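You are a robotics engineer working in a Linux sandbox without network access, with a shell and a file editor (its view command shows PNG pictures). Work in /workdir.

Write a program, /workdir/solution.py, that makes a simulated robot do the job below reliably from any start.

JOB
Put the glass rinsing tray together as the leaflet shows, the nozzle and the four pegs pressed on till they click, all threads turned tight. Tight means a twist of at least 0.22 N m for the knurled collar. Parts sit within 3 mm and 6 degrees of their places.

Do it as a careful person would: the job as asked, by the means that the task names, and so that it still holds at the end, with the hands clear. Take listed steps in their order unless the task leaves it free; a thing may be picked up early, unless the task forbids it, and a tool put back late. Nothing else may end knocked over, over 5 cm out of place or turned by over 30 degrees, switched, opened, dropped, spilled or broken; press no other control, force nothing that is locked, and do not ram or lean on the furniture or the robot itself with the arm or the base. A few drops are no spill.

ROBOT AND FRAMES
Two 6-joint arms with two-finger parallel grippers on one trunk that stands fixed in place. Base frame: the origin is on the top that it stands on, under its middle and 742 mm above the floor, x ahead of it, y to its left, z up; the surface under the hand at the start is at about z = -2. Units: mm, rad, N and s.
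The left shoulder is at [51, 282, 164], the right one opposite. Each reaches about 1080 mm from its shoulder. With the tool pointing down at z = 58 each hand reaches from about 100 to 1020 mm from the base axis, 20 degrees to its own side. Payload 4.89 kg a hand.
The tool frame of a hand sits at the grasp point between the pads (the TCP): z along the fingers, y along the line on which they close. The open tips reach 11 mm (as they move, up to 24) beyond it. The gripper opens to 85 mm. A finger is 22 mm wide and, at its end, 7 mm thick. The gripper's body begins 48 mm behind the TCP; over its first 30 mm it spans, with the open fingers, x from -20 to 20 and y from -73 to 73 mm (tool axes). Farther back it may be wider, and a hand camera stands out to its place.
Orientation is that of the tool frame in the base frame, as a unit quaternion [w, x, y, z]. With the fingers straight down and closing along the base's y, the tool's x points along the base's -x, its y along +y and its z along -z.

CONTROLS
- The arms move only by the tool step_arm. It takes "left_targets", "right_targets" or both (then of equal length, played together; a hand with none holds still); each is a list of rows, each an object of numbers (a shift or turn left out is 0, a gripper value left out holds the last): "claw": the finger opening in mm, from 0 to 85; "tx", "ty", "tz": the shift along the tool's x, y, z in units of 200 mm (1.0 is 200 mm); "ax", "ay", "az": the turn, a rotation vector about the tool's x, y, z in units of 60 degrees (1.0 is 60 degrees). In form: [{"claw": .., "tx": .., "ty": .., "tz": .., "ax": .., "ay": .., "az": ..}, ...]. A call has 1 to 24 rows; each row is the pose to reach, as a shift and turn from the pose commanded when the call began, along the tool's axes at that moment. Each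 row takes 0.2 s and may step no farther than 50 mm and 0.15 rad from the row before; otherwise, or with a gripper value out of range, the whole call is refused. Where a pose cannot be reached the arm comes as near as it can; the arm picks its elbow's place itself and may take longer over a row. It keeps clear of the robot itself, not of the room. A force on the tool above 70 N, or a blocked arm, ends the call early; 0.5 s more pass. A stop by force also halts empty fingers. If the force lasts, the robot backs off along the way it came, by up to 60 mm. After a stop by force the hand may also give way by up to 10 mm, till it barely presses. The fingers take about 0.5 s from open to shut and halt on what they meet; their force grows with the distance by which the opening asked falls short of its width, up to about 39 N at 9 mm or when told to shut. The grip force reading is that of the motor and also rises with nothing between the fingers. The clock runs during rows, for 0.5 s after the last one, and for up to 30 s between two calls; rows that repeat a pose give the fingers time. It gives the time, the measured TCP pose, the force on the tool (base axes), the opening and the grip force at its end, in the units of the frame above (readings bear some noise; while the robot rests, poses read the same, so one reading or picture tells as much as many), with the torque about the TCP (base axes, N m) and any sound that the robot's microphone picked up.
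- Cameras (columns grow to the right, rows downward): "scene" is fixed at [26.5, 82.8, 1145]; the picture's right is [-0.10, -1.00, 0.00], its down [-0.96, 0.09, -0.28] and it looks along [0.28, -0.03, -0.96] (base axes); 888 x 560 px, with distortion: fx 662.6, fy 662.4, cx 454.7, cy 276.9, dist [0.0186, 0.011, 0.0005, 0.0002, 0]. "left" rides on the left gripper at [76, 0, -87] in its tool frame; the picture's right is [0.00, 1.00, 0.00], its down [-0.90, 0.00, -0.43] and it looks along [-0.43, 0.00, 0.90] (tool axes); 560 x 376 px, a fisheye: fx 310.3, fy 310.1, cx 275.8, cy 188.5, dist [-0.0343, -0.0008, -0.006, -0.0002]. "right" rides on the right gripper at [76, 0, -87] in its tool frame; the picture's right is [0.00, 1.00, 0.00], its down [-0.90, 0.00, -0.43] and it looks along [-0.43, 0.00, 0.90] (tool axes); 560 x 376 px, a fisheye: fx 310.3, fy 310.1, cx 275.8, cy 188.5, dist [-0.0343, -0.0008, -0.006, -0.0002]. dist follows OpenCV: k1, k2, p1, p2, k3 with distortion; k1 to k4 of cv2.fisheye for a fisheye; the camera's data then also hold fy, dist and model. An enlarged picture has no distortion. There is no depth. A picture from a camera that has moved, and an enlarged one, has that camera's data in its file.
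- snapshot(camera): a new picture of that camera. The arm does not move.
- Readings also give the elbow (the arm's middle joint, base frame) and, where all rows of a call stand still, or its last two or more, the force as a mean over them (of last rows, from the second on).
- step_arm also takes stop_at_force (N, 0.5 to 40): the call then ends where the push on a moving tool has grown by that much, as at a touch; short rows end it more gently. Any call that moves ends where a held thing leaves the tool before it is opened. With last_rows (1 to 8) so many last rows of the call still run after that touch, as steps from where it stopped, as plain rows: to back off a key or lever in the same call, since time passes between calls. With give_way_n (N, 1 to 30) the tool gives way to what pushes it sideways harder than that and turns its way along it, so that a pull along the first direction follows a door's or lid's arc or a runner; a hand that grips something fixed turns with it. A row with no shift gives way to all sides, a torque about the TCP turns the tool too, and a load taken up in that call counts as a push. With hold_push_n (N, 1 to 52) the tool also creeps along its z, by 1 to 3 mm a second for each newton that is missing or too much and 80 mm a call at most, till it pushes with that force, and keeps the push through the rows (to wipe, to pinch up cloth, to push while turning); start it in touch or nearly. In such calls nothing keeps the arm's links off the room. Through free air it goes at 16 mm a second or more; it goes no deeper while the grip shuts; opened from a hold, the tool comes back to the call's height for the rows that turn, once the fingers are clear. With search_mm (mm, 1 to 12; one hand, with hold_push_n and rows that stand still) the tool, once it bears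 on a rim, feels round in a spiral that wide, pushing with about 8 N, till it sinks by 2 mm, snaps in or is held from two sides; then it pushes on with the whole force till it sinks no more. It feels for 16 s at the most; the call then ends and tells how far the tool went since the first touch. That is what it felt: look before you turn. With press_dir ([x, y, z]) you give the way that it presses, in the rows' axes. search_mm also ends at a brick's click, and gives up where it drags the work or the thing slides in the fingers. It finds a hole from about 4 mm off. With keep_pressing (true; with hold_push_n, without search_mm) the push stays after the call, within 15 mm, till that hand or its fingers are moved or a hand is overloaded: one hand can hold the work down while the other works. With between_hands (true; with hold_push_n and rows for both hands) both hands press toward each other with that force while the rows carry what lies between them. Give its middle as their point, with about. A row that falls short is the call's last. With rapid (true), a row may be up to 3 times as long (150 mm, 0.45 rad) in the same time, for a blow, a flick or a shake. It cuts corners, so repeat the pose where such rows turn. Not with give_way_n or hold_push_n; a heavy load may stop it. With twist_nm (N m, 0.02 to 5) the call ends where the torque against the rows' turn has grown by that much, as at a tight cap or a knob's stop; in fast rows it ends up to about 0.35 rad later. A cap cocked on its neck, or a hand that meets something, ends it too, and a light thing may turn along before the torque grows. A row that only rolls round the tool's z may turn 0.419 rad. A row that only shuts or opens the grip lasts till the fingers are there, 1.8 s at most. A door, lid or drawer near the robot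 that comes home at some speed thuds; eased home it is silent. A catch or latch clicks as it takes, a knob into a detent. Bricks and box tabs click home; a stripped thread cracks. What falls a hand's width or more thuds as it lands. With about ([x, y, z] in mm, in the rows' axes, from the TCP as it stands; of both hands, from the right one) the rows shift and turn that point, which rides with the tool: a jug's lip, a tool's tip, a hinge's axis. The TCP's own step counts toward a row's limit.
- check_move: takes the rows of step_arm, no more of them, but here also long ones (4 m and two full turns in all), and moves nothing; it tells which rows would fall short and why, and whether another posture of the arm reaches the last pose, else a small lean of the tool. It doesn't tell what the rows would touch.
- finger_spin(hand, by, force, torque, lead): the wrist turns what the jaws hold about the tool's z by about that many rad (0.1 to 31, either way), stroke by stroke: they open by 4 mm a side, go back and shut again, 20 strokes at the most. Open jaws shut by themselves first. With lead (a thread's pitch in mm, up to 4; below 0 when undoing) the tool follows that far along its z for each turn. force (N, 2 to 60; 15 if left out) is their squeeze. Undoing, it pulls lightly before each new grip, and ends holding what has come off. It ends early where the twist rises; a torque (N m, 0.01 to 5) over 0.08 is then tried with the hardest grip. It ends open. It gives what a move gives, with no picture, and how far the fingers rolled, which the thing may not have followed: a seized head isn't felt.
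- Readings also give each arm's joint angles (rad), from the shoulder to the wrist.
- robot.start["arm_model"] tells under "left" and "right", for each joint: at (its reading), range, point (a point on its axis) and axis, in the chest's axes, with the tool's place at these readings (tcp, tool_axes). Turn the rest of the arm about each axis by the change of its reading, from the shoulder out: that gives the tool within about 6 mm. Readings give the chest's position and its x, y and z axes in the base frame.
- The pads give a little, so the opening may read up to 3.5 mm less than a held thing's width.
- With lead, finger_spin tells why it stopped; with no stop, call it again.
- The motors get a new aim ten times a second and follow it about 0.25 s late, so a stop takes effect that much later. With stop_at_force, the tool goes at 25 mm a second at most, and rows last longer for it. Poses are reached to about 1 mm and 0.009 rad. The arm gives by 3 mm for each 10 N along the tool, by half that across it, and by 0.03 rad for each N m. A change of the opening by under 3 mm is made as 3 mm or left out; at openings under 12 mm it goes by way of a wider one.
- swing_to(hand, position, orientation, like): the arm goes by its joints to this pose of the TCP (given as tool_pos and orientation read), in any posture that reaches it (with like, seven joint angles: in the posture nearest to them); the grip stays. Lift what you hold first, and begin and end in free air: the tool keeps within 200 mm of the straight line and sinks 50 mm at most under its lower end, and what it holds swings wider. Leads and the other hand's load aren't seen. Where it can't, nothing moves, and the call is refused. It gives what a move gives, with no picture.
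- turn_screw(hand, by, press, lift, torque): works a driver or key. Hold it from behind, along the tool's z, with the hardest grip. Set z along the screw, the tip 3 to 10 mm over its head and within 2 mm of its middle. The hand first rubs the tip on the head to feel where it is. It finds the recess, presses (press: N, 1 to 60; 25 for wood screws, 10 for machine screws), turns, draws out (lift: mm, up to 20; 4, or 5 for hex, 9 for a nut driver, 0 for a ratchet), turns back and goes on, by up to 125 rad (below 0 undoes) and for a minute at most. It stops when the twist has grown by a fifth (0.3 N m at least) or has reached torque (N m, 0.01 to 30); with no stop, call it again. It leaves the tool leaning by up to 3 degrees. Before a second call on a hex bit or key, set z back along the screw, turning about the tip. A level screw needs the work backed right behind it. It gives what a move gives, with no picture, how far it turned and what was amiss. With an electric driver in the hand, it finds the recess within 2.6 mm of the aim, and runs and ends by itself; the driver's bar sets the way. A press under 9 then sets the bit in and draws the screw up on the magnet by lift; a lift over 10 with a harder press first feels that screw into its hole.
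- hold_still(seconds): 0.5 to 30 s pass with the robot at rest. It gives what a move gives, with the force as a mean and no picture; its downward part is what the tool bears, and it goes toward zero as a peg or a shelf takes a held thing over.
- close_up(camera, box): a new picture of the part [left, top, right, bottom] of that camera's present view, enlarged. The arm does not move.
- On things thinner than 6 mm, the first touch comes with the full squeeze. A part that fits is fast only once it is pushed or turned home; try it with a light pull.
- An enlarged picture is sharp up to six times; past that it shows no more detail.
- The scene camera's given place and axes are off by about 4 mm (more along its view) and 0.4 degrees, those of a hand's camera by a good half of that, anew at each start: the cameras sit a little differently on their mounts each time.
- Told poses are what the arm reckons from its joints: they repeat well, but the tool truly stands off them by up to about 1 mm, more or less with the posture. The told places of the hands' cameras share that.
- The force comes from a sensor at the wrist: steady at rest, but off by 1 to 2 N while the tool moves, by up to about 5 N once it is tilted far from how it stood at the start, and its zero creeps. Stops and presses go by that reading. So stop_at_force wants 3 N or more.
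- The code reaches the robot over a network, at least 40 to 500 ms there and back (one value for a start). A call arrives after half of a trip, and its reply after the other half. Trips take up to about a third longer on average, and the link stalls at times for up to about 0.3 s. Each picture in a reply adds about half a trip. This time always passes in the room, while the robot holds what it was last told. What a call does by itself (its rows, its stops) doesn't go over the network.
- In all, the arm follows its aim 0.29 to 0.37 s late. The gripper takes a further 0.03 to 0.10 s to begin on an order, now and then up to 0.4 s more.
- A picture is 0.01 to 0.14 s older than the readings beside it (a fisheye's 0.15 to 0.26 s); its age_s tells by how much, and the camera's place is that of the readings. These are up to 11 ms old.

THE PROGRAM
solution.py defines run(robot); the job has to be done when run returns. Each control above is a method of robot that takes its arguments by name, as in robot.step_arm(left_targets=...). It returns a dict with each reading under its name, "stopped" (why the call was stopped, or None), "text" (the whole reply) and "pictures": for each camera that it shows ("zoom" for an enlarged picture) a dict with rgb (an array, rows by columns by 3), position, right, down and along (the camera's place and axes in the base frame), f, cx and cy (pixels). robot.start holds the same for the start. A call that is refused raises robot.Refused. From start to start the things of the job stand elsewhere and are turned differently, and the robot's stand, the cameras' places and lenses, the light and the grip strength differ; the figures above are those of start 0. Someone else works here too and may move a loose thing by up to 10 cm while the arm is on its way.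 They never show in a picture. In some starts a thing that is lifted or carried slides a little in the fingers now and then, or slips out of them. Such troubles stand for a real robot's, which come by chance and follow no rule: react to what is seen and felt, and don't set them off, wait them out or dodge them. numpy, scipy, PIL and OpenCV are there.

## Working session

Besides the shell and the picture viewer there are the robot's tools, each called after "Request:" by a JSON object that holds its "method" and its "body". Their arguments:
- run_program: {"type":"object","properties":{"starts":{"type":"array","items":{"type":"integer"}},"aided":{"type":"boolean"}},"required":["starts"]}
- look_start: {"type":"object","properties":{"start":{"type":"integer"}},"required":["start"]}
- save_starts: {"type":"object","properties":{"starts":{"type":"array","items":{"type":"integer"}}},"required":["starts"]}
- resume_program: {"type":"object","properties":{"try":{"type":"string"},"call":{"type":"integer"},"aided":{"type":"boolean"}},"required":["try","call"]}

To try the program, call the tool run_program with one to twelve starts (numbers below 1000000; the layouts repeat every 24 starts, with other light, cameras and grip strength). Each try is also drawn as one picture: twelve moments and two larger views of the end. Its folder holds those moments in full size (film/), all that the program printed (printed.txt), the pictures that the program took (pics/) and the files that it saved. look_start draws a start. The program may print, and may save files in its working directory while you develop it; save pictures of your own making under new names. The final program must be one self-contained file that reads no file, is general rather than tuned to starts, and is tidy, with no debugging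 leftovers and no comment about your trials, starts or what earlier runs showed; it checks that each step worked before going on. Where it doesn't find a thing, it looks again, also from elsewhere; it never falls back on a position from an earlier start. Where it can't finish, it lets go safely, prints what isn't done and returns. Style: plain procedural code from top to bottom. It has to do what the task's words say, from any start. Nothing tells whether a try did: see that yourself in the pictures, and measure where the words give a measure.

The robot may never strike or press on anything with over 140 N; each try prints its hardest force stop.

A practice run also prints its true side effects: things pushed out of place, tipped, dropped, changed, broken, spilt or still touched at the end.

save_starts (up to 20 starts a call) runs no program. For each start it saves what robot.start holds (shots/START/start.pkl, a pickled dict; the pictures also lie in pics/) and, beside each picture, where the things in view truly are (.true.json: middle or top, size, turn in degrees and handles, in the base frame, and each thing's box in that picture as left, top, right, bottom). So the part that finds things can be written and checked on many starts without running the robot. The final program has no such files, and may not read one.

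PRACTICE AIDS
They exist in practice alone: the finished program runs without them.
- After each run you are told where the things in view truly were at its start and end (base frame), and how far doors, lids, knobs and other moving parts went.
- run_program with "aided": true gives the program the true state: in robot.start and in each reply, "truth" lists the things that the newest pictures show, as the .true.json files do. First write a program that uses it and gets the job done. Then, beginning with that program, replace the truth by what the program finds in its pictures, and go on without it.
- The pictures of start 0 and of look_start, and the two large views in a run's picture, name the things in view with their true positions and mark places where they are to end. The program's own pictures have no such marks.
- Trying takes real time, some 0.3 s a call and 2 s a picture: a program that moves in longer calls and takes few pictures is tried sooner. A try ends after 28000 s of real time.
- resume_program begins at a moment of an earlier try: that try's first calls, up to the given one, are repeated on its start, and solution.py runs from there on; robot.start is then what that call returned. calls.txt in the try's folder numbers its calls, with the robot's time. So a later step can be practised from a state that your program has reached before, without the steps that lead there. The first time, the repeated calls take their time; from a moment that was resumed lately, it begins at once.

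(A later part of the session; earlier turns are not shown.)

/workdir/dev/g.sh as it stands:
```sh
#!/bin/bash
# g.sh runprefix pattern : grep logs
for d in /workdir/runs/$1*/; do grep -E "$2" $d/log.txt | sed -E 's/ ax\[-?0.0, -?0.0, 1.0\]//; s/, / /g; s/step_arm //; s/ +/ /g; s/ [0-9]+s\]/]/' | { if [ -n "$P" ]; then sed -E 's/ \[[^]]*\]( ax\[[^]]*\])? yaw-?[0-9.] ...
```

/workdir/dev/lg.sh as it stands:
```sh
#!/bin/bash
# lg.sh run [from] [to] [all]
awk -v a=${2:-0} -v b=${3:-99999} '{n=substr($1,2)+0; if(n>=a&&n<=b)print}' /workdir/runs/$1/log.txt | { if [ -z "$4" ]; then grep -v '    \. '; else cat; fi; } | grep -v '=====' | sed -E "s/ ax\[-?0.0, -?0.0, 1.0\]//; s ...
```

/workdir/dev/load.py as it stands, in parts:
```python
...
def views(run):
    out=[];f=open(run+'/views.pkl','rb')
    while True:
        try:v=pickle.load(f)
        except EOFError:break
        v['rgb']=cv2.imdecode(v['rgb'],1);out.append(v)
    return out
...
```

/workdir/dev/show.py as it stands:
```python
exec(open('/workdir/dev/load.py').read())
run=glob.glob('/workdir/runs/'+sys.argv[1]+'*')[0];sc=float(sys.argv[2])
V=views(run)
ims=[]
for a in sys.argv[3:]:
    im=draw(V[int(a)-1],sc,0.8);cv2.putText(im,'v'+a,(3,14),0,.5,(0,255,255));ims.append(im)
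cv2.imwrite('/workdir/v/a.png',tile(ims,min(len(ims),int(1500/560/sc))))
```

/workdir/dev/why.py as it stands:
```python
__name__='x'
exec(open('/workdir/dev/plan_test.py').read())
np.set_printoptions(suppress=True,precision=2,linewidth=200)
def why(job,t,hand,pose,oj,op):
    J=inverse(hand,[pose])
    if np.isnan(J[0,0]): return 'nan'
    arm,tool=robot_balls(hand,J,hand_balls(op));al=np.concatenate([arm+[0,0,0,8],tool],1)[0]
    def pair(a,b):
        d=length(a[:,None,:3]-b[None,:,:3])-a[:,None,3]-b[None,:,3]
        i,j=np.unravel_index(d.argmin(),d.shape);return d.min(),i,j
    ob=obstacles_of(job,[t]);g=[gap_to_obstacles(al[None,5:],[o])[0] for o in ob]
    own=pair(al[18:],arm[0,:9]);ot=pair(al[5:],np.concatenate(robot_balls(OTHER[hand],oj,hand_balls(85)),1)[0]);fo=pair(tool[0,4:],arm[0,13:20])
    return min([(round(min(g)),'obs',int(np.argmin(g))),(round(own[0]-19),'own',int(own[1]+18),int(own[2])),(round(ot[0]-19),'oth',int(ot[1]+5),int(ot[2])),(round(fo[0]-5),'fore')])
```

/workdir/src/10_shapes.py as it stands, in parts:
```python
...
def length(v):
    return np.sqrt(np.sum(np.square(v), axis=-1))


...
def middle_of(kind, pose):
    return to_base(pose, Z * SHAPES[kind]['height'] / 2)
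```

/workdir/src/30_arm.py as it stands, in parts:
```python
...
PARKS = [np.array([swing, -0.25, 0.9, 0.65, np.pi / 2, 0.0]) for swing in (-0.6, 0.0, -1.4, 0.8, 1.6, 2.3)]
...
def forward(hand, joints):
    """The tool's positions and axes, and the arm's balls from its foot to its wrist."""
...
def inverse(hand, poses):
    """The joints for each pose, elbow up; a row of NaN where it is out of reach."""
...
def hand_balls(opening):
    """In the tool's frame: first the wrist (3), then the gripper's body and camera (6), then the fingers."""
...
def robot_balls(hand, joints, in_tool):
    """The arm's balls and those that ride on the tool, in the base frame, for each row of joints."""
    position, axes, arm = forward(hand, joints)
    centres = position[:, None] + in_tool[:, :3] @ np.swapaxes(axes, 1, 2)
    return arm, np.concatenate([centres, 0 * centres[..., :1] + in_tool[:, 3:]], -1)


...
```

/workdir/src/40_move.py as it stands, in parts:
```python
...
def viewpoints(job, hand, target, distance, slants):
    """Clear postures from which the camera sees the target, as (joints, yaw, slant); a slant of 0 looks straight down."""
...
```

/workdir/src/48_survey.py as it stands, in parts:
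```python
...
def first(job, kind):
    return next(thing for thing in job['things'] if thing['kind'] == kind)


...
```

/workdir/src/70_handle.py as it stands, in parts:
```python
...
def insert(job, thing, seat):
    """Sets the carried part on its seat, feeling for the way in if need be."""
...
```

```bash
cd /workdir && P=1 W=150 dev/g.sh 020 'felt|since the first'; P=1 dev/g.sh 020 'lowered nozzle|pressed nozzle' | cut -d' ' -f1,4-11 | tr '\n' ';'
```

```text
48 [141 v41] ! stopped in row 5 (right hand): it sank and bears again or is held from two sides; the commanded pose is now the measured one | the right t
48 [141 v41] felt stem [94.51 0.59 11.12]
50 [551 v107] ! stopped in row 5 (right hand): it sank and bears again or is held from two sides; the commanded pose is now the measured one | the right 
50 [551 v107] felt peg [-108.97 46.58 40.55]
50 [578 v112] ! stopped in row 5 (left hand): it sank and bears again or is held from two sides; the commanded pose is now the measured one | the left to
50 [578 v112] felt peg [-13.59 -47.6 46.69]
53 [485 v95] ! stopped in row 5 (right hand): it sank and bears again or is held from two sides; the commanded pose is now the measured one | the right t
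53 [485 v95] felt peg [-108.18 -47.76 44.36]
60 [139 v41] ! stopped in row 5 (right hand): it sank and bears again or is held from two sides; the commanded pose is now the measured one | the right t
60 [139 v41] felt stem [96.58 0.17 12.52]
60 [544 v108] ! stopped in row 5 (right hand): it sank and bears again or is held from two sides; the commanded pose is now the measured one | the right 
60 [544 v108] felt grid [-20.14 -0.24 21.5]
68 [140 v41] ! stopped in row 5 (right hand): it sank and bears again or is held from two sides; the commanded pose is now the measured one | the right t
68 [140 v41] felt stem [94.48 3.81 15.24]
68 [149 v43] ! stopped in row 5 (right hand): it sank and bears again or is held from two sides; the commanded pose is now the measured one | the right t
68 [149 v43] felt stem [94.59 5.61 10.61]
69 [452 v91] ! None | the left tool went since the first touch: [-0.7 0.9 -0.1]
69 [452 v91] felt nozzle [95.38 -0.22 84.43]
69 [461 v93] ! None | the left tool went since the first touch: [-0.5 0.7 -0.1]
69 [461 v93] felt nozzle [95.36 -0.22 84.62]
69 [470 v95] ! None | the left tool went since the first touch: [-0.4 0.5 0.0]
69 [470 v95] felt nozzle [95.71 -0.19 87.58]
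48 lowered nozzle [95.65 -0.91 80.77];48 pressed nozzle 25.9 [0.27 0.7 -0.44] 1 [0.0;49 lowered nozzle [96.22 0.75 81.24];49 pressed nozzle 23.5 [-0.16 0.02 -0.44] 1 [0.0;50 lowered nozzle [95.99 0.59 80.2];50 pressed nozzle 25.3 [0.15 0.44 -0.41] 1 [0.0;51 lowered nozzle [96.59 0.4 81.49];51 pressed nozzle 23.9 [-0.14 -0.29 -0.29] 1 [0.0;53 lowered nozzle [95.84 -0.01 80.4];53 pressed nozzle 24.7 [-0.33 -0.09 -0.13] 1 [0.0;54 lowered nozzle [95.28 0.69 79.85];54 pressed nozzle 23.3 [0.02 -0.23 -0.49] 1 [0.0;60 lowered nozzle [95.14 -0.28 79.41];60 pressed nozzle 26.8 [-0.06 0.08 -0.74] 1 [0.0;63 lowered nozzle [96.26 -0.61 80.32];63 pressed nozzle 22.9 [-0.08 0.4 -0.79] 1 [0.0;69 lowered nozzle [96.01 0.08 84.53];69 lowered nozzle [95.53 0.02 84.72];69 lowered nozzle [95.93 0.08 87.59];69 lowered nozzle [95.67 0.67 80.57];71 lowered nozzle [96.05 0.17 81.96];71 pressed nozzle 24.0 [0.15 -0.03 0.96] 1 [0.0;
```

```bash
cd /workdir && W=170 dev/lg.sh 020_start68 118 185 | grep -v 'confirm pan'; echo; W=230 dev/lg.sh 020_start61 300 325 | grep -v 'confirm pan'
```

```text
[124 v38] confirm holder [360.31 -323.09 -4.58] yaw5.4 1.0 moved [-0.45 0.12 0.0] ERR [-0.7 -0.1 1.4] tilt 0 yaw -85.0
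[128 v39] confirm holder [359.84 -323.05 -4.58] yaw5.3 0.98 moved [-0.46 0.04 0.0] ERR [-1.2 -0.1 1.4] tilt 0 yaw -85.0
[137 v41] held stem [173.25 -160.95 54.02] ax[-0.003 -0.007 1.0] yaw47.7 0.2 ERR [-14.9 -9.2 25.5] tilt 38 yaw -51.0
[139 v41] ! stopped in row 10 (right hand): touch
[139 v41] lowered stem [95.98 -0.4 32.3]
[140 v41] ! stopped in row 5 (right hand): it sank and bears again or is held from two sides | the right tool went since the first touch: [1.0 0.0 -14.9]
[140 v41] felt stem [94.48 3.81 15.24]
[146 v43] held stem [172.18 -161.08 53.42] ax[-0.001 -0.004 1.0] yaw47.4 0.2 ERR [-19.9 -13.2 17.9] tilt 60 yaw -52.0
[148 v43] ! stopped in row 18 (right hand): touch
[148 v43] lowered stem [96.48 0.58 16.89]
[149 v43] ! stopped in row 5 (right hand): it sank and bears again or is held from two sides | the right tool went since the first touch: [2.5 1.2 -5.8]
[149 v43] felt stem [94.59 5.61 10.61]
[157 v45] confirm stem [169.27 -158.11 6.84] yaw47.7 0.16 moved [-3.64 2.95 0.0] ERR [-28.7 -12.1 17.3] tilt 66 yaw -53.0
[162 v47] confirm stem [171.77 -158.37 7.01] yaw47.7 0.2 moved [-0.95 2.87 0.0] ERR [-26.2 -12.4 17.5] tilt 66 yaw -53.0
[167 v49] confirm stem [173.28 -160.15 6.69] yaw47.8 0.3 moved [0.49 0.89 -0.0] ERR [-24.7 -14.1 17.2] tilt 66 yaw -53.0
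[167 v49] TROUBLE stem the stem is not seen on its seat
[170 v50] found stem [220.38 -133.36 28.51] ax[-0.863 -0.497 -0.096] yaw31.8 0.61 1 ERR [-9.1 -5.5 -1.0] tilt 66 yaw -53.0
[170 v50] plan stem 7.33 left [-1.4 -0.25 0.9 0.65 1.57 0.0] [-22.76 -0.07 50.82] ax[0.829 0.003 -0.559] yaw0.2
[170 v50] plan stem 7.06 left [-1.4 -0.25 0.9 0.65 1.57 0.0] [-22.76 -0.07 50.82] ax[0.829 0.003 -0.559] yaw0.2
[178 v52] confirm stem [231.82 -122.81 27.32] ax[-0.829 -0.556 -0.05] yaw20.9 0.45 moved [11.44 10.55 -1.19] ERR [3.5 2.9 -0.5] tilt 66 yaw -53.0

[322 v63] ! stopped in row 7 (right hand): the torque grew by the amount asked | 
[325 v63] tight 0.37
```

```bash
cd /workdir && W=150 dev/lg.sh 020_start68 128 138 a| grep -v 'confirm pan'; grep -h 'out of reach' -B4 runs/020_start61/log.txt | grep -E 'plan|out of|step_arm' | cut -c1-210 | head -12; grep 'plan star' runs/020_start61/log.txt | cut -c1-200; python3 dev/show.py 020_start68 0.8 41 43 50
```

```text
[128 v39] confirm holder [359.84 -323.05 -4.58] yaw5.3 0.98 moved [-0.46 0.04 0.0] ERR [-1.2 -0.1 1.4] tilt 0 yaw -85.0
[129 v39] . right 1 [359.8 -323.5 99.1] F [-0.1 -0.1 0.3] w 30.1 0.0
[130 v39] . right 10 g8 [360.1 -323.0 53.0] F [-0.1 0.0 0.2] w 30.1 0.1
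[131 v39] . right 3 [360.1 -323.0 53.3] F [0.0 -0.2 0.0] w 12.1 38.8
[132 v39] . right 5 [359.9 -322.8 103.0] F [-0.2 0.5 -0.6] w 7.9 38.4
[133 v39] . right 7 [172.8 -161.0 105.8] F [0.1 0.1 -0.4] w 7.9 38.4
[137 v41] held stem [173.25 -160.95 54.02] ax[-0.003 -0.007 1.0] yaw47.7 0.2 ERR [-14.9 -9.2 25.5] tilt 38 yaw -51.0
[138 v41] . right 1 [171.7 -160.9 92.7] F [-0.1 0.1 -0.5] w 7.9 39.1
[351 v68 786s]    . step_arm right 3  [257.5, 188.6, 90.9] F [0.0, -0.8, 0.8] T [0.1, -0.01, -0.01] w 36.4 0.1
[352 v68 787s]    . step_arm right 7  [257.6, 188.2, 191.1] F [-0.1, -0.5, 0.2] T [0.06, 0.0, -0.03] w 36.4 0.1
[353 v68 788s]    . step_arm right 3  [257.6, 188.2, 191.2] F [0.2, -0.5, 0.0] T [0.08, 0.05, -0.04] w 85.2 0.0
[354 v68 789s]    . step_arm right 8  [141.3, 132.7, 295.0] F [0.9, -0.8, 0.7] T [0.14, 0.16, 0.03] w 85.2 0.0
[354 v68 789s]    ! None | right hand out of reach, approached as far as the arm can: row 7 (row 7: the arm would meet the other arm; short by 22.0 mm and 0.017 rad)
[355 v68 790s]    . step_arm right 3  [141.5, 132.8, 295.0] F [1.1, -0.6, 0.8] T [0.11, 0.18, 0.03] w 85.2 0.0
[356 v68 791s]    . step_arm right 2  [141.5, 132.8, 295.0] F [0.9, -1.0, 0.7] T [0.16, 0.16, 0.04] w 85.2 0.3
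[356 v68 791s]    ! None | right hand out of reach, approached as far as the arm can: row 1 (row 1: the arm would meet the other arm; short by 42.0 mm and 0.035 rad)
[357 v68 791s]    . step_arm right 3  [141.5, 132.8, 295.0] F [1.0, -0.9, 0.8] T [0.16, 0.17, 0.03] w 85.2 0.0
[358 v68 792s]    . step_arm right 2  [141.5, 132.8, 295.0] F [1.0, -1.1, 0.7] T [0.17, 0.16, 0.03] w 85.2 0.1
[358 v68 792s]    ! None | right hand out of reach, approached as far as the arm can: row 1 (row 1: the arm would meet the other arm; short by 42.0 mm and 0.035 rad)
[359 v68 793s]    . step_arm right 3  [141.5, 132.8, 295.0] F [1.0, -0.7, 0.7] T [0.13, 0.16, 0.03] w 85.2 0.0
[328 v63 757s] plan star 5.18 right [-0.6, -0.25, 0.9, 0.65, 1.57, 0.0] [1.34, 0.77, 34.46] ax[-0.224, -0.129, -0.966] yaw-150.0
```

View /workdir/v/a.png

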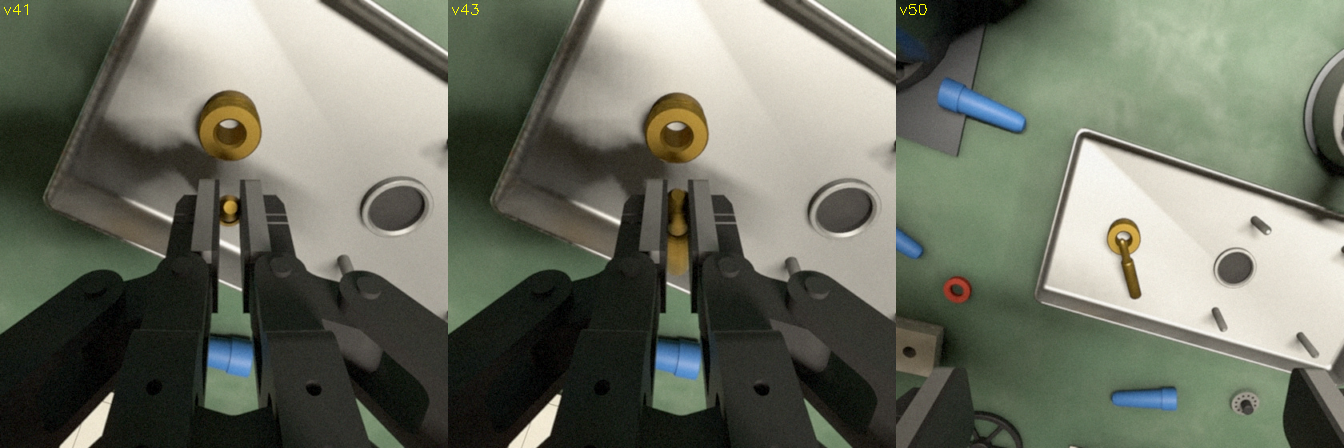

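```bash
cd /workdir && cat > /tmp/h.py <<'E'
exec(open('/workdir/dev/why.py').read())
job=pickle.load(open('/workdir/runs/020_start61/job_354.pkl','rb'))
job['now']={'left_joint angles':np.insert(PARKS[0],2,0)}
O=viewpoints(job,'right',middle_of('pan',first(job,'pan')['pose']),345,(-0.25, 0.0, 0.25, 0.5, 0.75))
for q,_,_ in O:
    p,a,_=forward('right',q)
    if length(p[0]-[141,133,295])<55:
        pose=(np.array([141.5,132.8,295]),a[0])
        print(p[0],q,why(job,None,'right',(p[0],a[0]),PARKS[0],85),why(job,None,'right',pose,PARKS[0],85))
E
python3 /tmp/h.py; grep -E '\. step_arm left' runs/020_start61/log.txt | tail -2 | cut -c1-150; grep 'plan col' runs/020_start61/log.txt | cut -c1-100; grep -h ' held ' runs/020*/log.txt | awk '{for(i=1;i<=NF;i++) if($i=="ERR") print $5,$(i-1)}' | sort | awk '{if(n[$1]++<7) s[$1]=s[$1]" "$2} END{for(k in s)print k,n[k],s[k]}'; P=1 W=130 dev/g.sh 020 ' slid '
```

```text
[102.96 138.24 257.51] [1.3  0.08 1.77 2.01 1.68 0.59] (21, 'oth', 24, 10) (16, 'oth', 33, 7)
[122.66 121.71 257.51] [1.22 0.03 1.84 2.05 1.6  0.17] (46, 'oth', 32, 7) (32, 'oth', 33, 7)
[146.83 112.92 257.51] [ 1.14  0.    1.86  2.05  1.52 -0.26] (58, 'oth', 32, 7) (38, 'oth', 32, 8)
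[172.54 112.92 257.51] [ 1.06  0.02  1.83  2.    1.45 -0.68] (65, 'oth', 32, 7) (35, 'oth', 32, 8)
[176 v48 386s]    . step_arm left 3  [147.5, 196.0, 268.4] F [0.1, 0.2, -0.2] T [-0.03, 0.0, 0.02] w 85.2 0.1
[181 v50 392s]    . step_arm left 13  [327.5, 440.1, 645.7] F [0.0, 0.6, 0.2] T [-0.09, 0.0, 0.0] w 85.2 0.1
[226 v57 462s] plan collar 3.13 right [-0.6, -0.25, 0.9, 0.65, 1.57, 0.0] [-0.01, 0.0, 30.37] ax[0.0
star 11  0.7 0.7 0.72 0.74 0.82 0.83 0.84
grid 19  0.15 0.16 0.18 0.76 0.77 0.77 0.8
strainer 11  0.71 0.76 0.78 0.79 0.79 0.84 0.85
peg 42  0.48 0.52 0.53 0.54 0.57 0.58 0.58
nozzle 13  0.47 0.5 0.5 0.54 0.65 0.67 0.69
stem 13  0.2 0.2 0.57 0.57 0.65 0.66 0.67
collar 11  0.81 0.81 0.84 0.85 0.89 0.91 0.91
48 [138 v41] slid stem 0.84 [-2.68 0.0 -0.44] [-0.32 2.35 0.01] ERR [-0.5 -1.9 -0.3] tilt 0 yaw -50.0
48 [491 v95] slid peg 0.8 [0.33 -0.15 -0.53] [-0.1 -0.89 -0.0] ERR [-1.0 -0.2 -0.8] tilt 1 yaw 115.0
49 [497 v95] slid grid 0.88 [-0.45 0.38 -6.26] [-0.06 0.17 -0.16] ERR [-0.6 -0.2 0.6] tilt 0 yaw 165.0
49 [576 v109] slid peg 0.65 [1.15 -0.25 -0.01] [0.41 -2.31 0.01] ERR [0.8 -0.8 -0.2] tilt 1 yaw -135.0
49 [620 v116] slid peg 0.78 [0.97 0.07 -0.4] [0.13 -1.63 0.0] ERR [-0.4 0.8 -0.5] tilt 1 yaw 30.0
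50 [504 v100] slid peg 0.73 [2.44 0.22 -0.6] [0.02 -4.9 0.0] ERR [0.1 -0.1 -0.1] tilt 1 yaw -100.0
50 [548 v107] slid peg 0.79 [3.53 0.36 -0.32] [0.52 -6.07 0.05] ERR [0.0 -0.0 -0.4] tilt 1 yaw -130.0
53 [574 v109] slid peg 0.83 [1.17 -0.11 0.44] [-0.46 -4.39 -0.04] ERR [-1.1 -1.1 -0.3] tilt 1 yaw 144.0
54 [546 v108] slid peg 0.84 [1.15 -0.13 0.31] [-0.0 -2.14 0.0] ERR [-0.1 0.3 0.8] tilt 1 yaw 129.0
60 [550 v110] slid grid 0.88 [-11.27 0.06 1.17] [-0.11 17.51 -0.17] ERR [-0.3 -0.3 0.7] tilt 18 yaw 19.0
60 [582 v117] slid peg 0.78 [3.22 -0.02 -1.13] [-0.53 -4.53 -0.05] ERR [1.2 0.6 -0.6] tilt 1 yaw -176.0
60 [671 v131] slid peg 0.67 [1.2 -0.03 -0.8] [-0.55 -2.41 -0.02] ERR [0.1 -0.5 -0.3] tilt 2 yaw -168.0
61 [348 v68] slid star 0.82 [-0.62 0.11 0.79] [-0.08 0.25 -0.0] ERR [-0.7 0.3 1.3] tilt 0 yaw -58.0
63 [760 v141] slid peg 0.75 [2.21 -0.04 -1.23] [-0.71 -4.52 -0.06] ERR [-0.5 -0.8 -0.5] tilt 1 yaw 165.0
69 [398 v80] slid star 0.87 [-0.28 0.28 0.87] [0.02 0.45 0.0] ERR [-0.3 -0.3 1.5] tilt 0 yaw 33.0
69 [467 v95] slid nozzle 0.59 [-0.69 0.48 3.13] [-0.04 -1.26 -0.0] ERR [0.3 -0.7 2.8] tilt 179 yaw -172.0
69 [498 v100] slid nozzle 0.63 [7.18 0.29 -3.07] [-0.04 -11.13 -0.01] ERR [4.9 5.3 -3.8] tilt 180 yaw -142.0
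71 [717 v135] slid peg 0.73 [-0.41 -0.32 -0.36] [0.44 2.41 -0.02] ERR [-0.8 -0.4 -0.0] tilt 2 yaw 34.0
```

```bash
cd /workdir && W=170 dev/lg.sh 020_start69 415 514 | grep -vE 'confirm pan|touch|felt|lowered'; echo; W=150 dev/lg.sh 020_start60 176 225 | grep -vE 'confirm pan|touch|felt|lowered'
```

```text
[416 v84] confirm nozzle [456.15 243.17 -2.14] yaw0.0 0.79 moved [-0.15 -0.02 0.0] ERR [0.1 0.2 0.4] tilt 0 yaw -128.0
[420 v85] confirm nozzle [456.2 243.51 -2.14] yaw0.0 0.85 moved [0.06 0.34 0.0] ERR [0.2 0.5 0.4] tilt 0 yaw -128.0
[425 v85] ! stopped in row 4 (left hand): the held thing left the tool | 
[425 v85] TROUBLE nozzle the arm stopped on its way: stopped in row 4 (left hand): the held thing left the tool
[429 v86] found nozzle [420.99 230.53 -2.14] yaw0.0 0.78 0 ERR [1.0 -0.5 0.4] tilt 180 yaw -131.0
[429 v86] plan nozzle 3.08 left [-0.6 -0.25 0.9 0.65 1.57 0.0] [-0.01 0.0 30.39] ax[0.0 0.0 -1.0] yaw165.0
[436 v88] confirm nozzle [421.85 230.46 -2.14] yaw0.0 0.66 moved [0.86 -0.07 0.0] ERR [1.8 -0.5 0.4] tilt 180 yaw -131.0
[440 v89] confirm nozzle [421.93 230.49 -2.14] yaw0.0 0.55 moved [0.09 0.03 0.0] ERR [1.9 -0.5 0.4] tilt 180 yaw -131.0
[449 v91] held nozzle [263.69 -54.94 106.46] ax[-0.004 0.001 1.0] yaw-40.8 0.5 ERR [0.7 -0.9 -0.0] tilt 179 yaw -172.0
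[458 v93] held nozzle [262.18 -54.26 107.66] ax[0.003 0.001 1.0] yaw-40.8 0.54 ERR [1.2 -1.2 0.2] tilt 180 yaw -172.0
[467 v95] held nozzle [262.38 -54.82 107.16] ax[-0.0 0.003 1.0] yaw-40.8 0.47 ERR [0.4 -1.8 -0.3] tilt 179 yaw -172.0
[467 v95] slid nozzle [262.39 -53.98 110.29] ax[-0.012 0.022 1.0] yaw-40.8 0.59 [-0.69 0.48 3.13] [-0.04 -1.26 -0.0] ERR [0.3 -0.7 2.8] tilt 179 yaw -172.0
[471 v95] TROUBLE nozzle the nozzle does not go on its seat
[477 v95] plan nozzle 3.62 right [-0.6 -0.25 0.9 0.65 1.57 0.0] [-0.0 -0.01 30.39] ax[0.0 0.0 -1.0] yaw-120.0
[485 v97] confirm nozzle [421.84 231.15 -2.14] yaw0.0 0.73 moved [-0.1 0.65 0.0] ERR [0.8 1.1 0.4] tilt 180 yaw -131.0
[489 v98] confirm nozzle [422.52 231.75 -2.14] yaw0.0 0.63 moved [0.68 0.6 0.0] ERR [1.5 1.7 0.4] tilt 180 yaw -131.0
[498 v100] held nozzle [262.81 -53.84 106.96] ax[-0.001 -0.002 1.0] yaw-10.7 0.5 ERR [1.8 1.1 -0.5] tilt 180 yaw -142.0
[498 v100] slid nozzle [267.26 -48.19 103.89] ax[-0.127 -0.148 0.981] yaw-11.1 0.63 [7.18 0.29 -3.07] [-0.04 -11.13 -0.01] ERR [4.9 5.3 -3.8] tilt 180 yaw -142.0
[509 v101] TROUBLE nozzle the nozzle is not on its seat
[513 v102] found nozzle [231.14 -101.5 19.84] ax[0.814 0.544 0.205] yaw57.0 0.62 1 ERR [-0.3 2.2 3.0] tilt 89 yaw -150.0
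[513 v102] plan nozzle inf
[513 v102] plan nozzle inf
[513 v102] TROUBLE nozzle no hand can bring the nozzle

[178 v50] confirm strainer [270.95 69.2 4.96] yaw-25.7 0.97 moved [0.17 0.78 0.0] ERR [-0.0 0.2 0.5] tilt 0 yaw -88.0
[178 v50] BUILT strainer [270.78 68.42 4.96] yaw-160.7 ERR [-0.2 -0.6 0.5] tilt 0 yaw -88.0
[178 v50] plan seal 3.3 right [-0.6 -0.25 0.9 0.65 1.57 0.0] [-0.0 -0.0 25.51] ax[0.0 0.0 -1.0] yaw-165.0
[186 v52] confirm seal [428.54 -186.9 -7.47] yaw0.0 0.92 moved [-0.16 0.11 0.0] ERR [0.5 0.1 -0.3] tilt 0 yaw -73.0
[190 v53] confirm seal [428.32 -187.31 -7.47] yaw0.0 0.66 moved [-0.22 -0.41 0.0] ERR [0.3 -0.3 -0.3] tilt 0 yaw -73.0
[196 v54] TROUBLE seal the seal is not in the fingers
[202 v56] found seal [445.47 -239.18 -7.47] yaw0.0 0.93 0 ERR [1.5 -0.2 -0.3] tilt 0 yaw -67.0
[202 v56] plan seal 3.33 right [-0.6 -0.25 0.9 0.65 1.57 0.0] [-0.0 0.0 25.51] ax[0.0 0.0 -1.0] yaw180.0
[209 v58] confirm seal [445.33 -239.09 -7.47] yaw0.0 0.96 moved [-0.15 0.09 0.0] ERR [1.3 -0.1 -0.3] tilt 0 yaw -67.0
[213 v59] confirm seal [445.07 -238.88 -7.47] yaw0.0 0.65 moved [-0.26 0.21 0.0] ERR [1.1 0.1 -0.3] tilt 0 yaw -67.0
[216 v59] ! stopped in row 3 (right hand): the held thing left the tool | 
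[217 v59] ! stopped in row 5 (right hand): the held thing left the tool | 
[219 v60] TROUBLE seal the seal is not in the fingers
[225 v62] found seal [446.29 -238.9 -7.47] yaw0.0 0.89 0 ERR [1.3 0.1 -0.3] tilt 0 yaw -71.0
[225 v62] plan seal 4.17 right [-0.6 -0.25 0.9 0.65 1.57 0.0] [-0.0 -0.0 25.51] ax[0.0 0.0 -1.0] yaw-135.0
```

```bash
cd /workdir && W=150 dev/lg.sh 020_start60 214 218 a; W=150 dev/lg.sh 020_start60 236 241 a;  W=150 dev/lg.sh 020_start69 188 199 a | grep -v confirm; for s in 60 50 54 63 51 69; do grep -A2 -B4 -E 'TROUBLE (collar|peg|star|grid|stem|strainer).*(fingers|longer)' runs/020_start$s/log.txt | grep -E 'step_arm|TROUBLE|!' | sed -E "s/, / /g; s/ [0-9]+s\]/]/; s/^/$s /; s/ T \[[^]]*\]//; s/ +/ /g; s/step_arm//" | cut -c1-120 | grep -vE ' (left|right) (1|1[0-9]|20) '; done; P=1 W=100 dev/g.sh 020 'found' | awk '{n=substr($2,2)+0; if(n>120)print}' | grep -vE '^(68|51|71)'
```

```text
[214 v59] . right 1 [445.3 -238.2 63.4] F [0.2 0.1 0.7] w 44.5 0.0
[215 v59] . right 10 g8 [445.3 -239.1 17.6] F [0.3 -0.1 0.7] w 44.5 0.0
[216 v59] . right 3 [445.3 -239.1 17.8] F [0.1 0.0 0.7] w 24.6 2.4
[216 v59] ! stopped in row 3 (right hand): the held thing left the tool | 
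[217 v59] . right 5 [445.4 -238.9 66.0] F [-0.1 0.2 0.0] w 23.8 0.2
[217 v59] ! stopped in row 5 (right hand): the held thing left the tool | 
[236 v65] confirm seal [446.14 -238.86 -7.47] yaw0.0 0.82 moved [-0.11 -0.05 0.0] ERR [1.1 0.1 -0.3] tilt 0 yaw -71.0
[237 v65] . right 1 [446.2 -238.5 63.3] F [-0.1 -0.2 0.6] w 44.5 0.1
[238 v65] . right 10 g8 [446.3 -238.4 17.6] F [0.0 -0.1 1.0] w 44.5 0.1
[239 v65] . right 3 [446.3 -238.5 17.7] F [0.0 -0.1 1.0] w 24.2 5.3
[240 v65] . right 5 [446.0 -239.4 67.7] F [0.0 -0.1 -0.2] w 24.2 5.2
[190 v53] . left 1 [304.2 -201.8 67.8] F [-0.3 -0.4 1.2] w 44.5 0.1
[191 v53] . left 9 g8 [304.6 -202.8 23.7] F [-0.4 0.4 1.4] w 44.5 0.1
[192 v53] . left 3 [304.7 -202.8 23.9] F [-0.4 0.2 1.5] w 23.2 5.3
[193 v53] . left 5 [304.5 -202.5 74.1] F [0.0 0.0 0.2] w 23.2 6.0
[196 v54] . left 4 [276.0 -88.3 125.6] F [0.2 -0.4 1.2] w 21.5 0.0
[196 v54] ! stopped in row 4 (left hand): the held thing left the tool | 
[196 v54] TROUBLE seal the arm stopped on its way: stopped in row 4 (left hand): the held thing left the tool
[199 v55] . left 13 g20 [275.8 -88.1 185.7] F [-0.4 0.1 0.3] w 21.5 0.0
60 [290 v72] .  right 3 [557.3 -334.0 21.8] F [-0.3 0.1 0.9] w 42.1 35.4
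60 [291 v72] .  right 5 [557.0 -334.0 68.7] F [0.1 0.1 0.4] w 30.4 0.0
60 [291 v72] ! stopped in row 5 (right hand): the held thing left the tool; the commanded pose is now the measured one |
60 [291 v72] TROUBLE collar the collar is not in the fingers
60 [708 v136] .  right 9 {'stop_at_force': 8} [326.4 -355.3 19.3] F [0.4 0.7 0.6] w 42.1 0.1
60 [709 v136] .  right 3 [326.3 -355.3 19.3] F [0.1 0.6 1.1] w 24.2 35.6
60 [710 v136] .  right 5 [327.0 -355.4 69.2] F [0.0 0.7 -0.2] w 12.1 0.1
60 [710 v136] ! stopped in row 5 (right hand): the held thing left the tool; the commanded pose is now the measured one 
60 [710 v136] TROUBLE peg the peg is not in the fingers
50 [336 v66] .  left 9 {'stop_at_force': 8} [213.7 -276.9 27.4] F [0.4 -0.3 -0.1] w 42.0 0.1
50 [337 v66] .  left 3 [213.7 -276.8 27.4] F [0.9 -0.2 0.1] w 11.9 0.1
50 [338 v66] .  left 5 [213.9 -276.7 76.9] F [0.8 0.1 -0.3] w 11.9 0.1
50 [338 v66] TROUBLE star the star is not in the fingers
50 [440 v85] ! stopped in row 5 (left hand): the held thing left the tool; the commanded pose is now the measured one | 
50 [440 v85] TROUBLE grid the grid is not in the fingers
54 [124 v38] .  right 3 [399.5 -193.5 246.9] F [0.8 -0.4 0.0] w 29.9 0.0
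54 [125 v38] .  right 4 [412.9 -189.5 106.8] F [0.8 0.1 0.4] w 29.9 0.0
54 [127 v39] TROUBLE stem the stem is no longer where it was
63 [158 v45] .  left 3 [183.8 297.3 250.9] F [-0.6 -0.4 1.4] w 30.3 0.1
63 [159 v45] .  left 5 [184.2 293.6 75.2] F [-0.2 -1.4 2.5] w 30.3 0.0
63 [161 v46] TROUBLE strainer the strainer is no longer where it was
51 [237 v59] .  right 3 [228.1 -406.7 241.0] F [0.1 -0.6 0.8] w 60.5 0.1
51 [238 v59] .  right 5 [232.0 -422.5 61.7] F [-0.1 -1.8 0.8] w 60.5 0.1
51 [240 v60] TROUBLE collar the collar is no longer where it was
69 [267 v65] .  right 3 [497.2 -232.3 252.2] F [-0.1 0.0 0.0] w 60.0 0.1
69 [268 v65] .  right 5 [511.0 -226.0 83.3] F [-0.4 -0.4 0.2] w 60.0 0.1
69 [270 v66] TROUBLE collar the collar is no longer where it was
48 [601 v112] found peg 0.52 1 ERR [12.2 3.8 -3.0] tilt 94 yaw -72.0
49 [424 v80] found grid 0.89 1 ERR [-0.2 -0.2 1.2] tilt 26 yaw -152.0
50 [344 v67] found star 0.85 0 ERR [-0.9 0.4 0.2] tilt 0 yaw 166.0
50 [444 v86] found grid 0.89 1 ERR [0.3 1.2 1.1] tilt 0 yaw -85.0
54 [482 v96] found peg 0.54 0 ERR [1.6 -0.0 0.4] tilt 94 yaw -91.0
60 [202 v56] found seal 0.93 0 ERR [1.5 -0.2 -0.3] tilt 0 yaw -67.0
60 [225 v62] found seal 0.89 0 ERR [1.3 0.1 -0.3] tilt 0 yaw -71.0
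60 [295 v73] found collar 1.0 0 ERR [1.7 -0.7 0.0] tilt 0 yaw 88.0
60 [444 v90] found nozzle 0.86 0 ERR [0.6 -0.1 0.0] tilt 0 yaw -173.0
60 [714 v137] found peg 0.71 0 ERR [0.4 -0.2 0.6] tilt 94 yaw 150.0
63 [172 v49] found strainer 0.71 0 ERR [-0.1 0.3 0.9] tilt 0 yaw 40.0
63 [653 v123] found peg 0.61 1 ERR [-0.2 0.4 -2.9] tilt 50 yaw -167.0
69 [204 v56] found seal 0.98 0 ERR [-0.4 0.2 0.0] tilt 0 yaw 65.0
69 [281 v69] found collar 1.0 0 ERR [0.2 0.4 0.4] tilt 0 yaw 62.0
69 [429 v86] found nozzle 0.78 0 ERR [1.0 -0.5 0.4] tilt 180 yaw -131.0
69 [513 v102] found nozzle 0.62 1 ERR [-0.3 2.2 3.0] tilt 89 yaw -150.0
```

```bash
cd /workdir && cat > /tmp/h.py <<'E'
exec(open('/workdir/dev/why.py').read())
print(forward('left',PARKS[0])[0])
job=pickle.load(open('/workdir/runs/020_start61/job_354.pkl','rb'))
job['now']={'left_joint angles':np.insert(PARKS[0],2,0)}
V=views('/workdir/runs/020_start61');now=inverse('right',[V[67]['screens'][0][0]])[0];print(now)
O=viewpoints(job,'right',middle_of('pan',first(job,'pan')['pose']),345,(-0.25, 0.0, 0.25, 0.5, 0.75))
O.sort(key=lambda o: 4 * abs(o[2] - 0.2) + length(o[0] - now))
for q,_,_ in O[:3]: print(q,forward('right',q)[0])
p,a,_=forward('right',O[0][0])
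ot=np.concatenate(robot_balls('left',PARKS[0],hand_balls(85)),1)[0]
def D(pos):
    al=np.concatenate(robot_balls('right',inverse('right',[(pos,a[0])]),hand_balls(85)),1)[0]
    return length(al[:,None,:3]-ot[None,:,:3])-al[:,None,3]-ot[None,:,3]
d=D(np.array([141.5,132.8,295]));e=D(p[0])
for k in np.argsort(d.ravel())[:10]: print(np.array(np.unravel_index(k,d.shape)),d.ravel()[k].round(),e.ravel()[k].round())
E
python3 /tmp/h.py; ls runs/020_start61/film
```

```text
[[327.21 440.45 645.85]]
[1.   0.51 1.41 1.69 1.45 0.45]
[1.3  0.08 1.77 2.01 1.68 0.59] [[102.96 138.24 257.51]]
[1.22 0.03 1.84 2.05 1.6  0.17] [[122.66 121.71 257.51]]
[ 1.14  0.    1.86  2.05  1.52 -0.26] [[146.83 112.92 257.51]]
[33  7] 35.0 43.0
[34  7] 37.0 50.0
[35  7] 39.0 56.0
[35  6] 45.0 45.0
[36  7] 45.0 64.0
[24 10] 46.0 40.0
[33  8] 49.0 70.0
[25 10] 49.0 51.0
[36  6] 51.0 54.0
[37  6] 52.0 58.0
00_0s.png
01_23s.png
02_52s.png
03_82s.png
04_131s.png
05_171s.png
06_223s.png
07_280s.png
08_346s.png
09_460s.png
10_570s.png
11_688s.png
```

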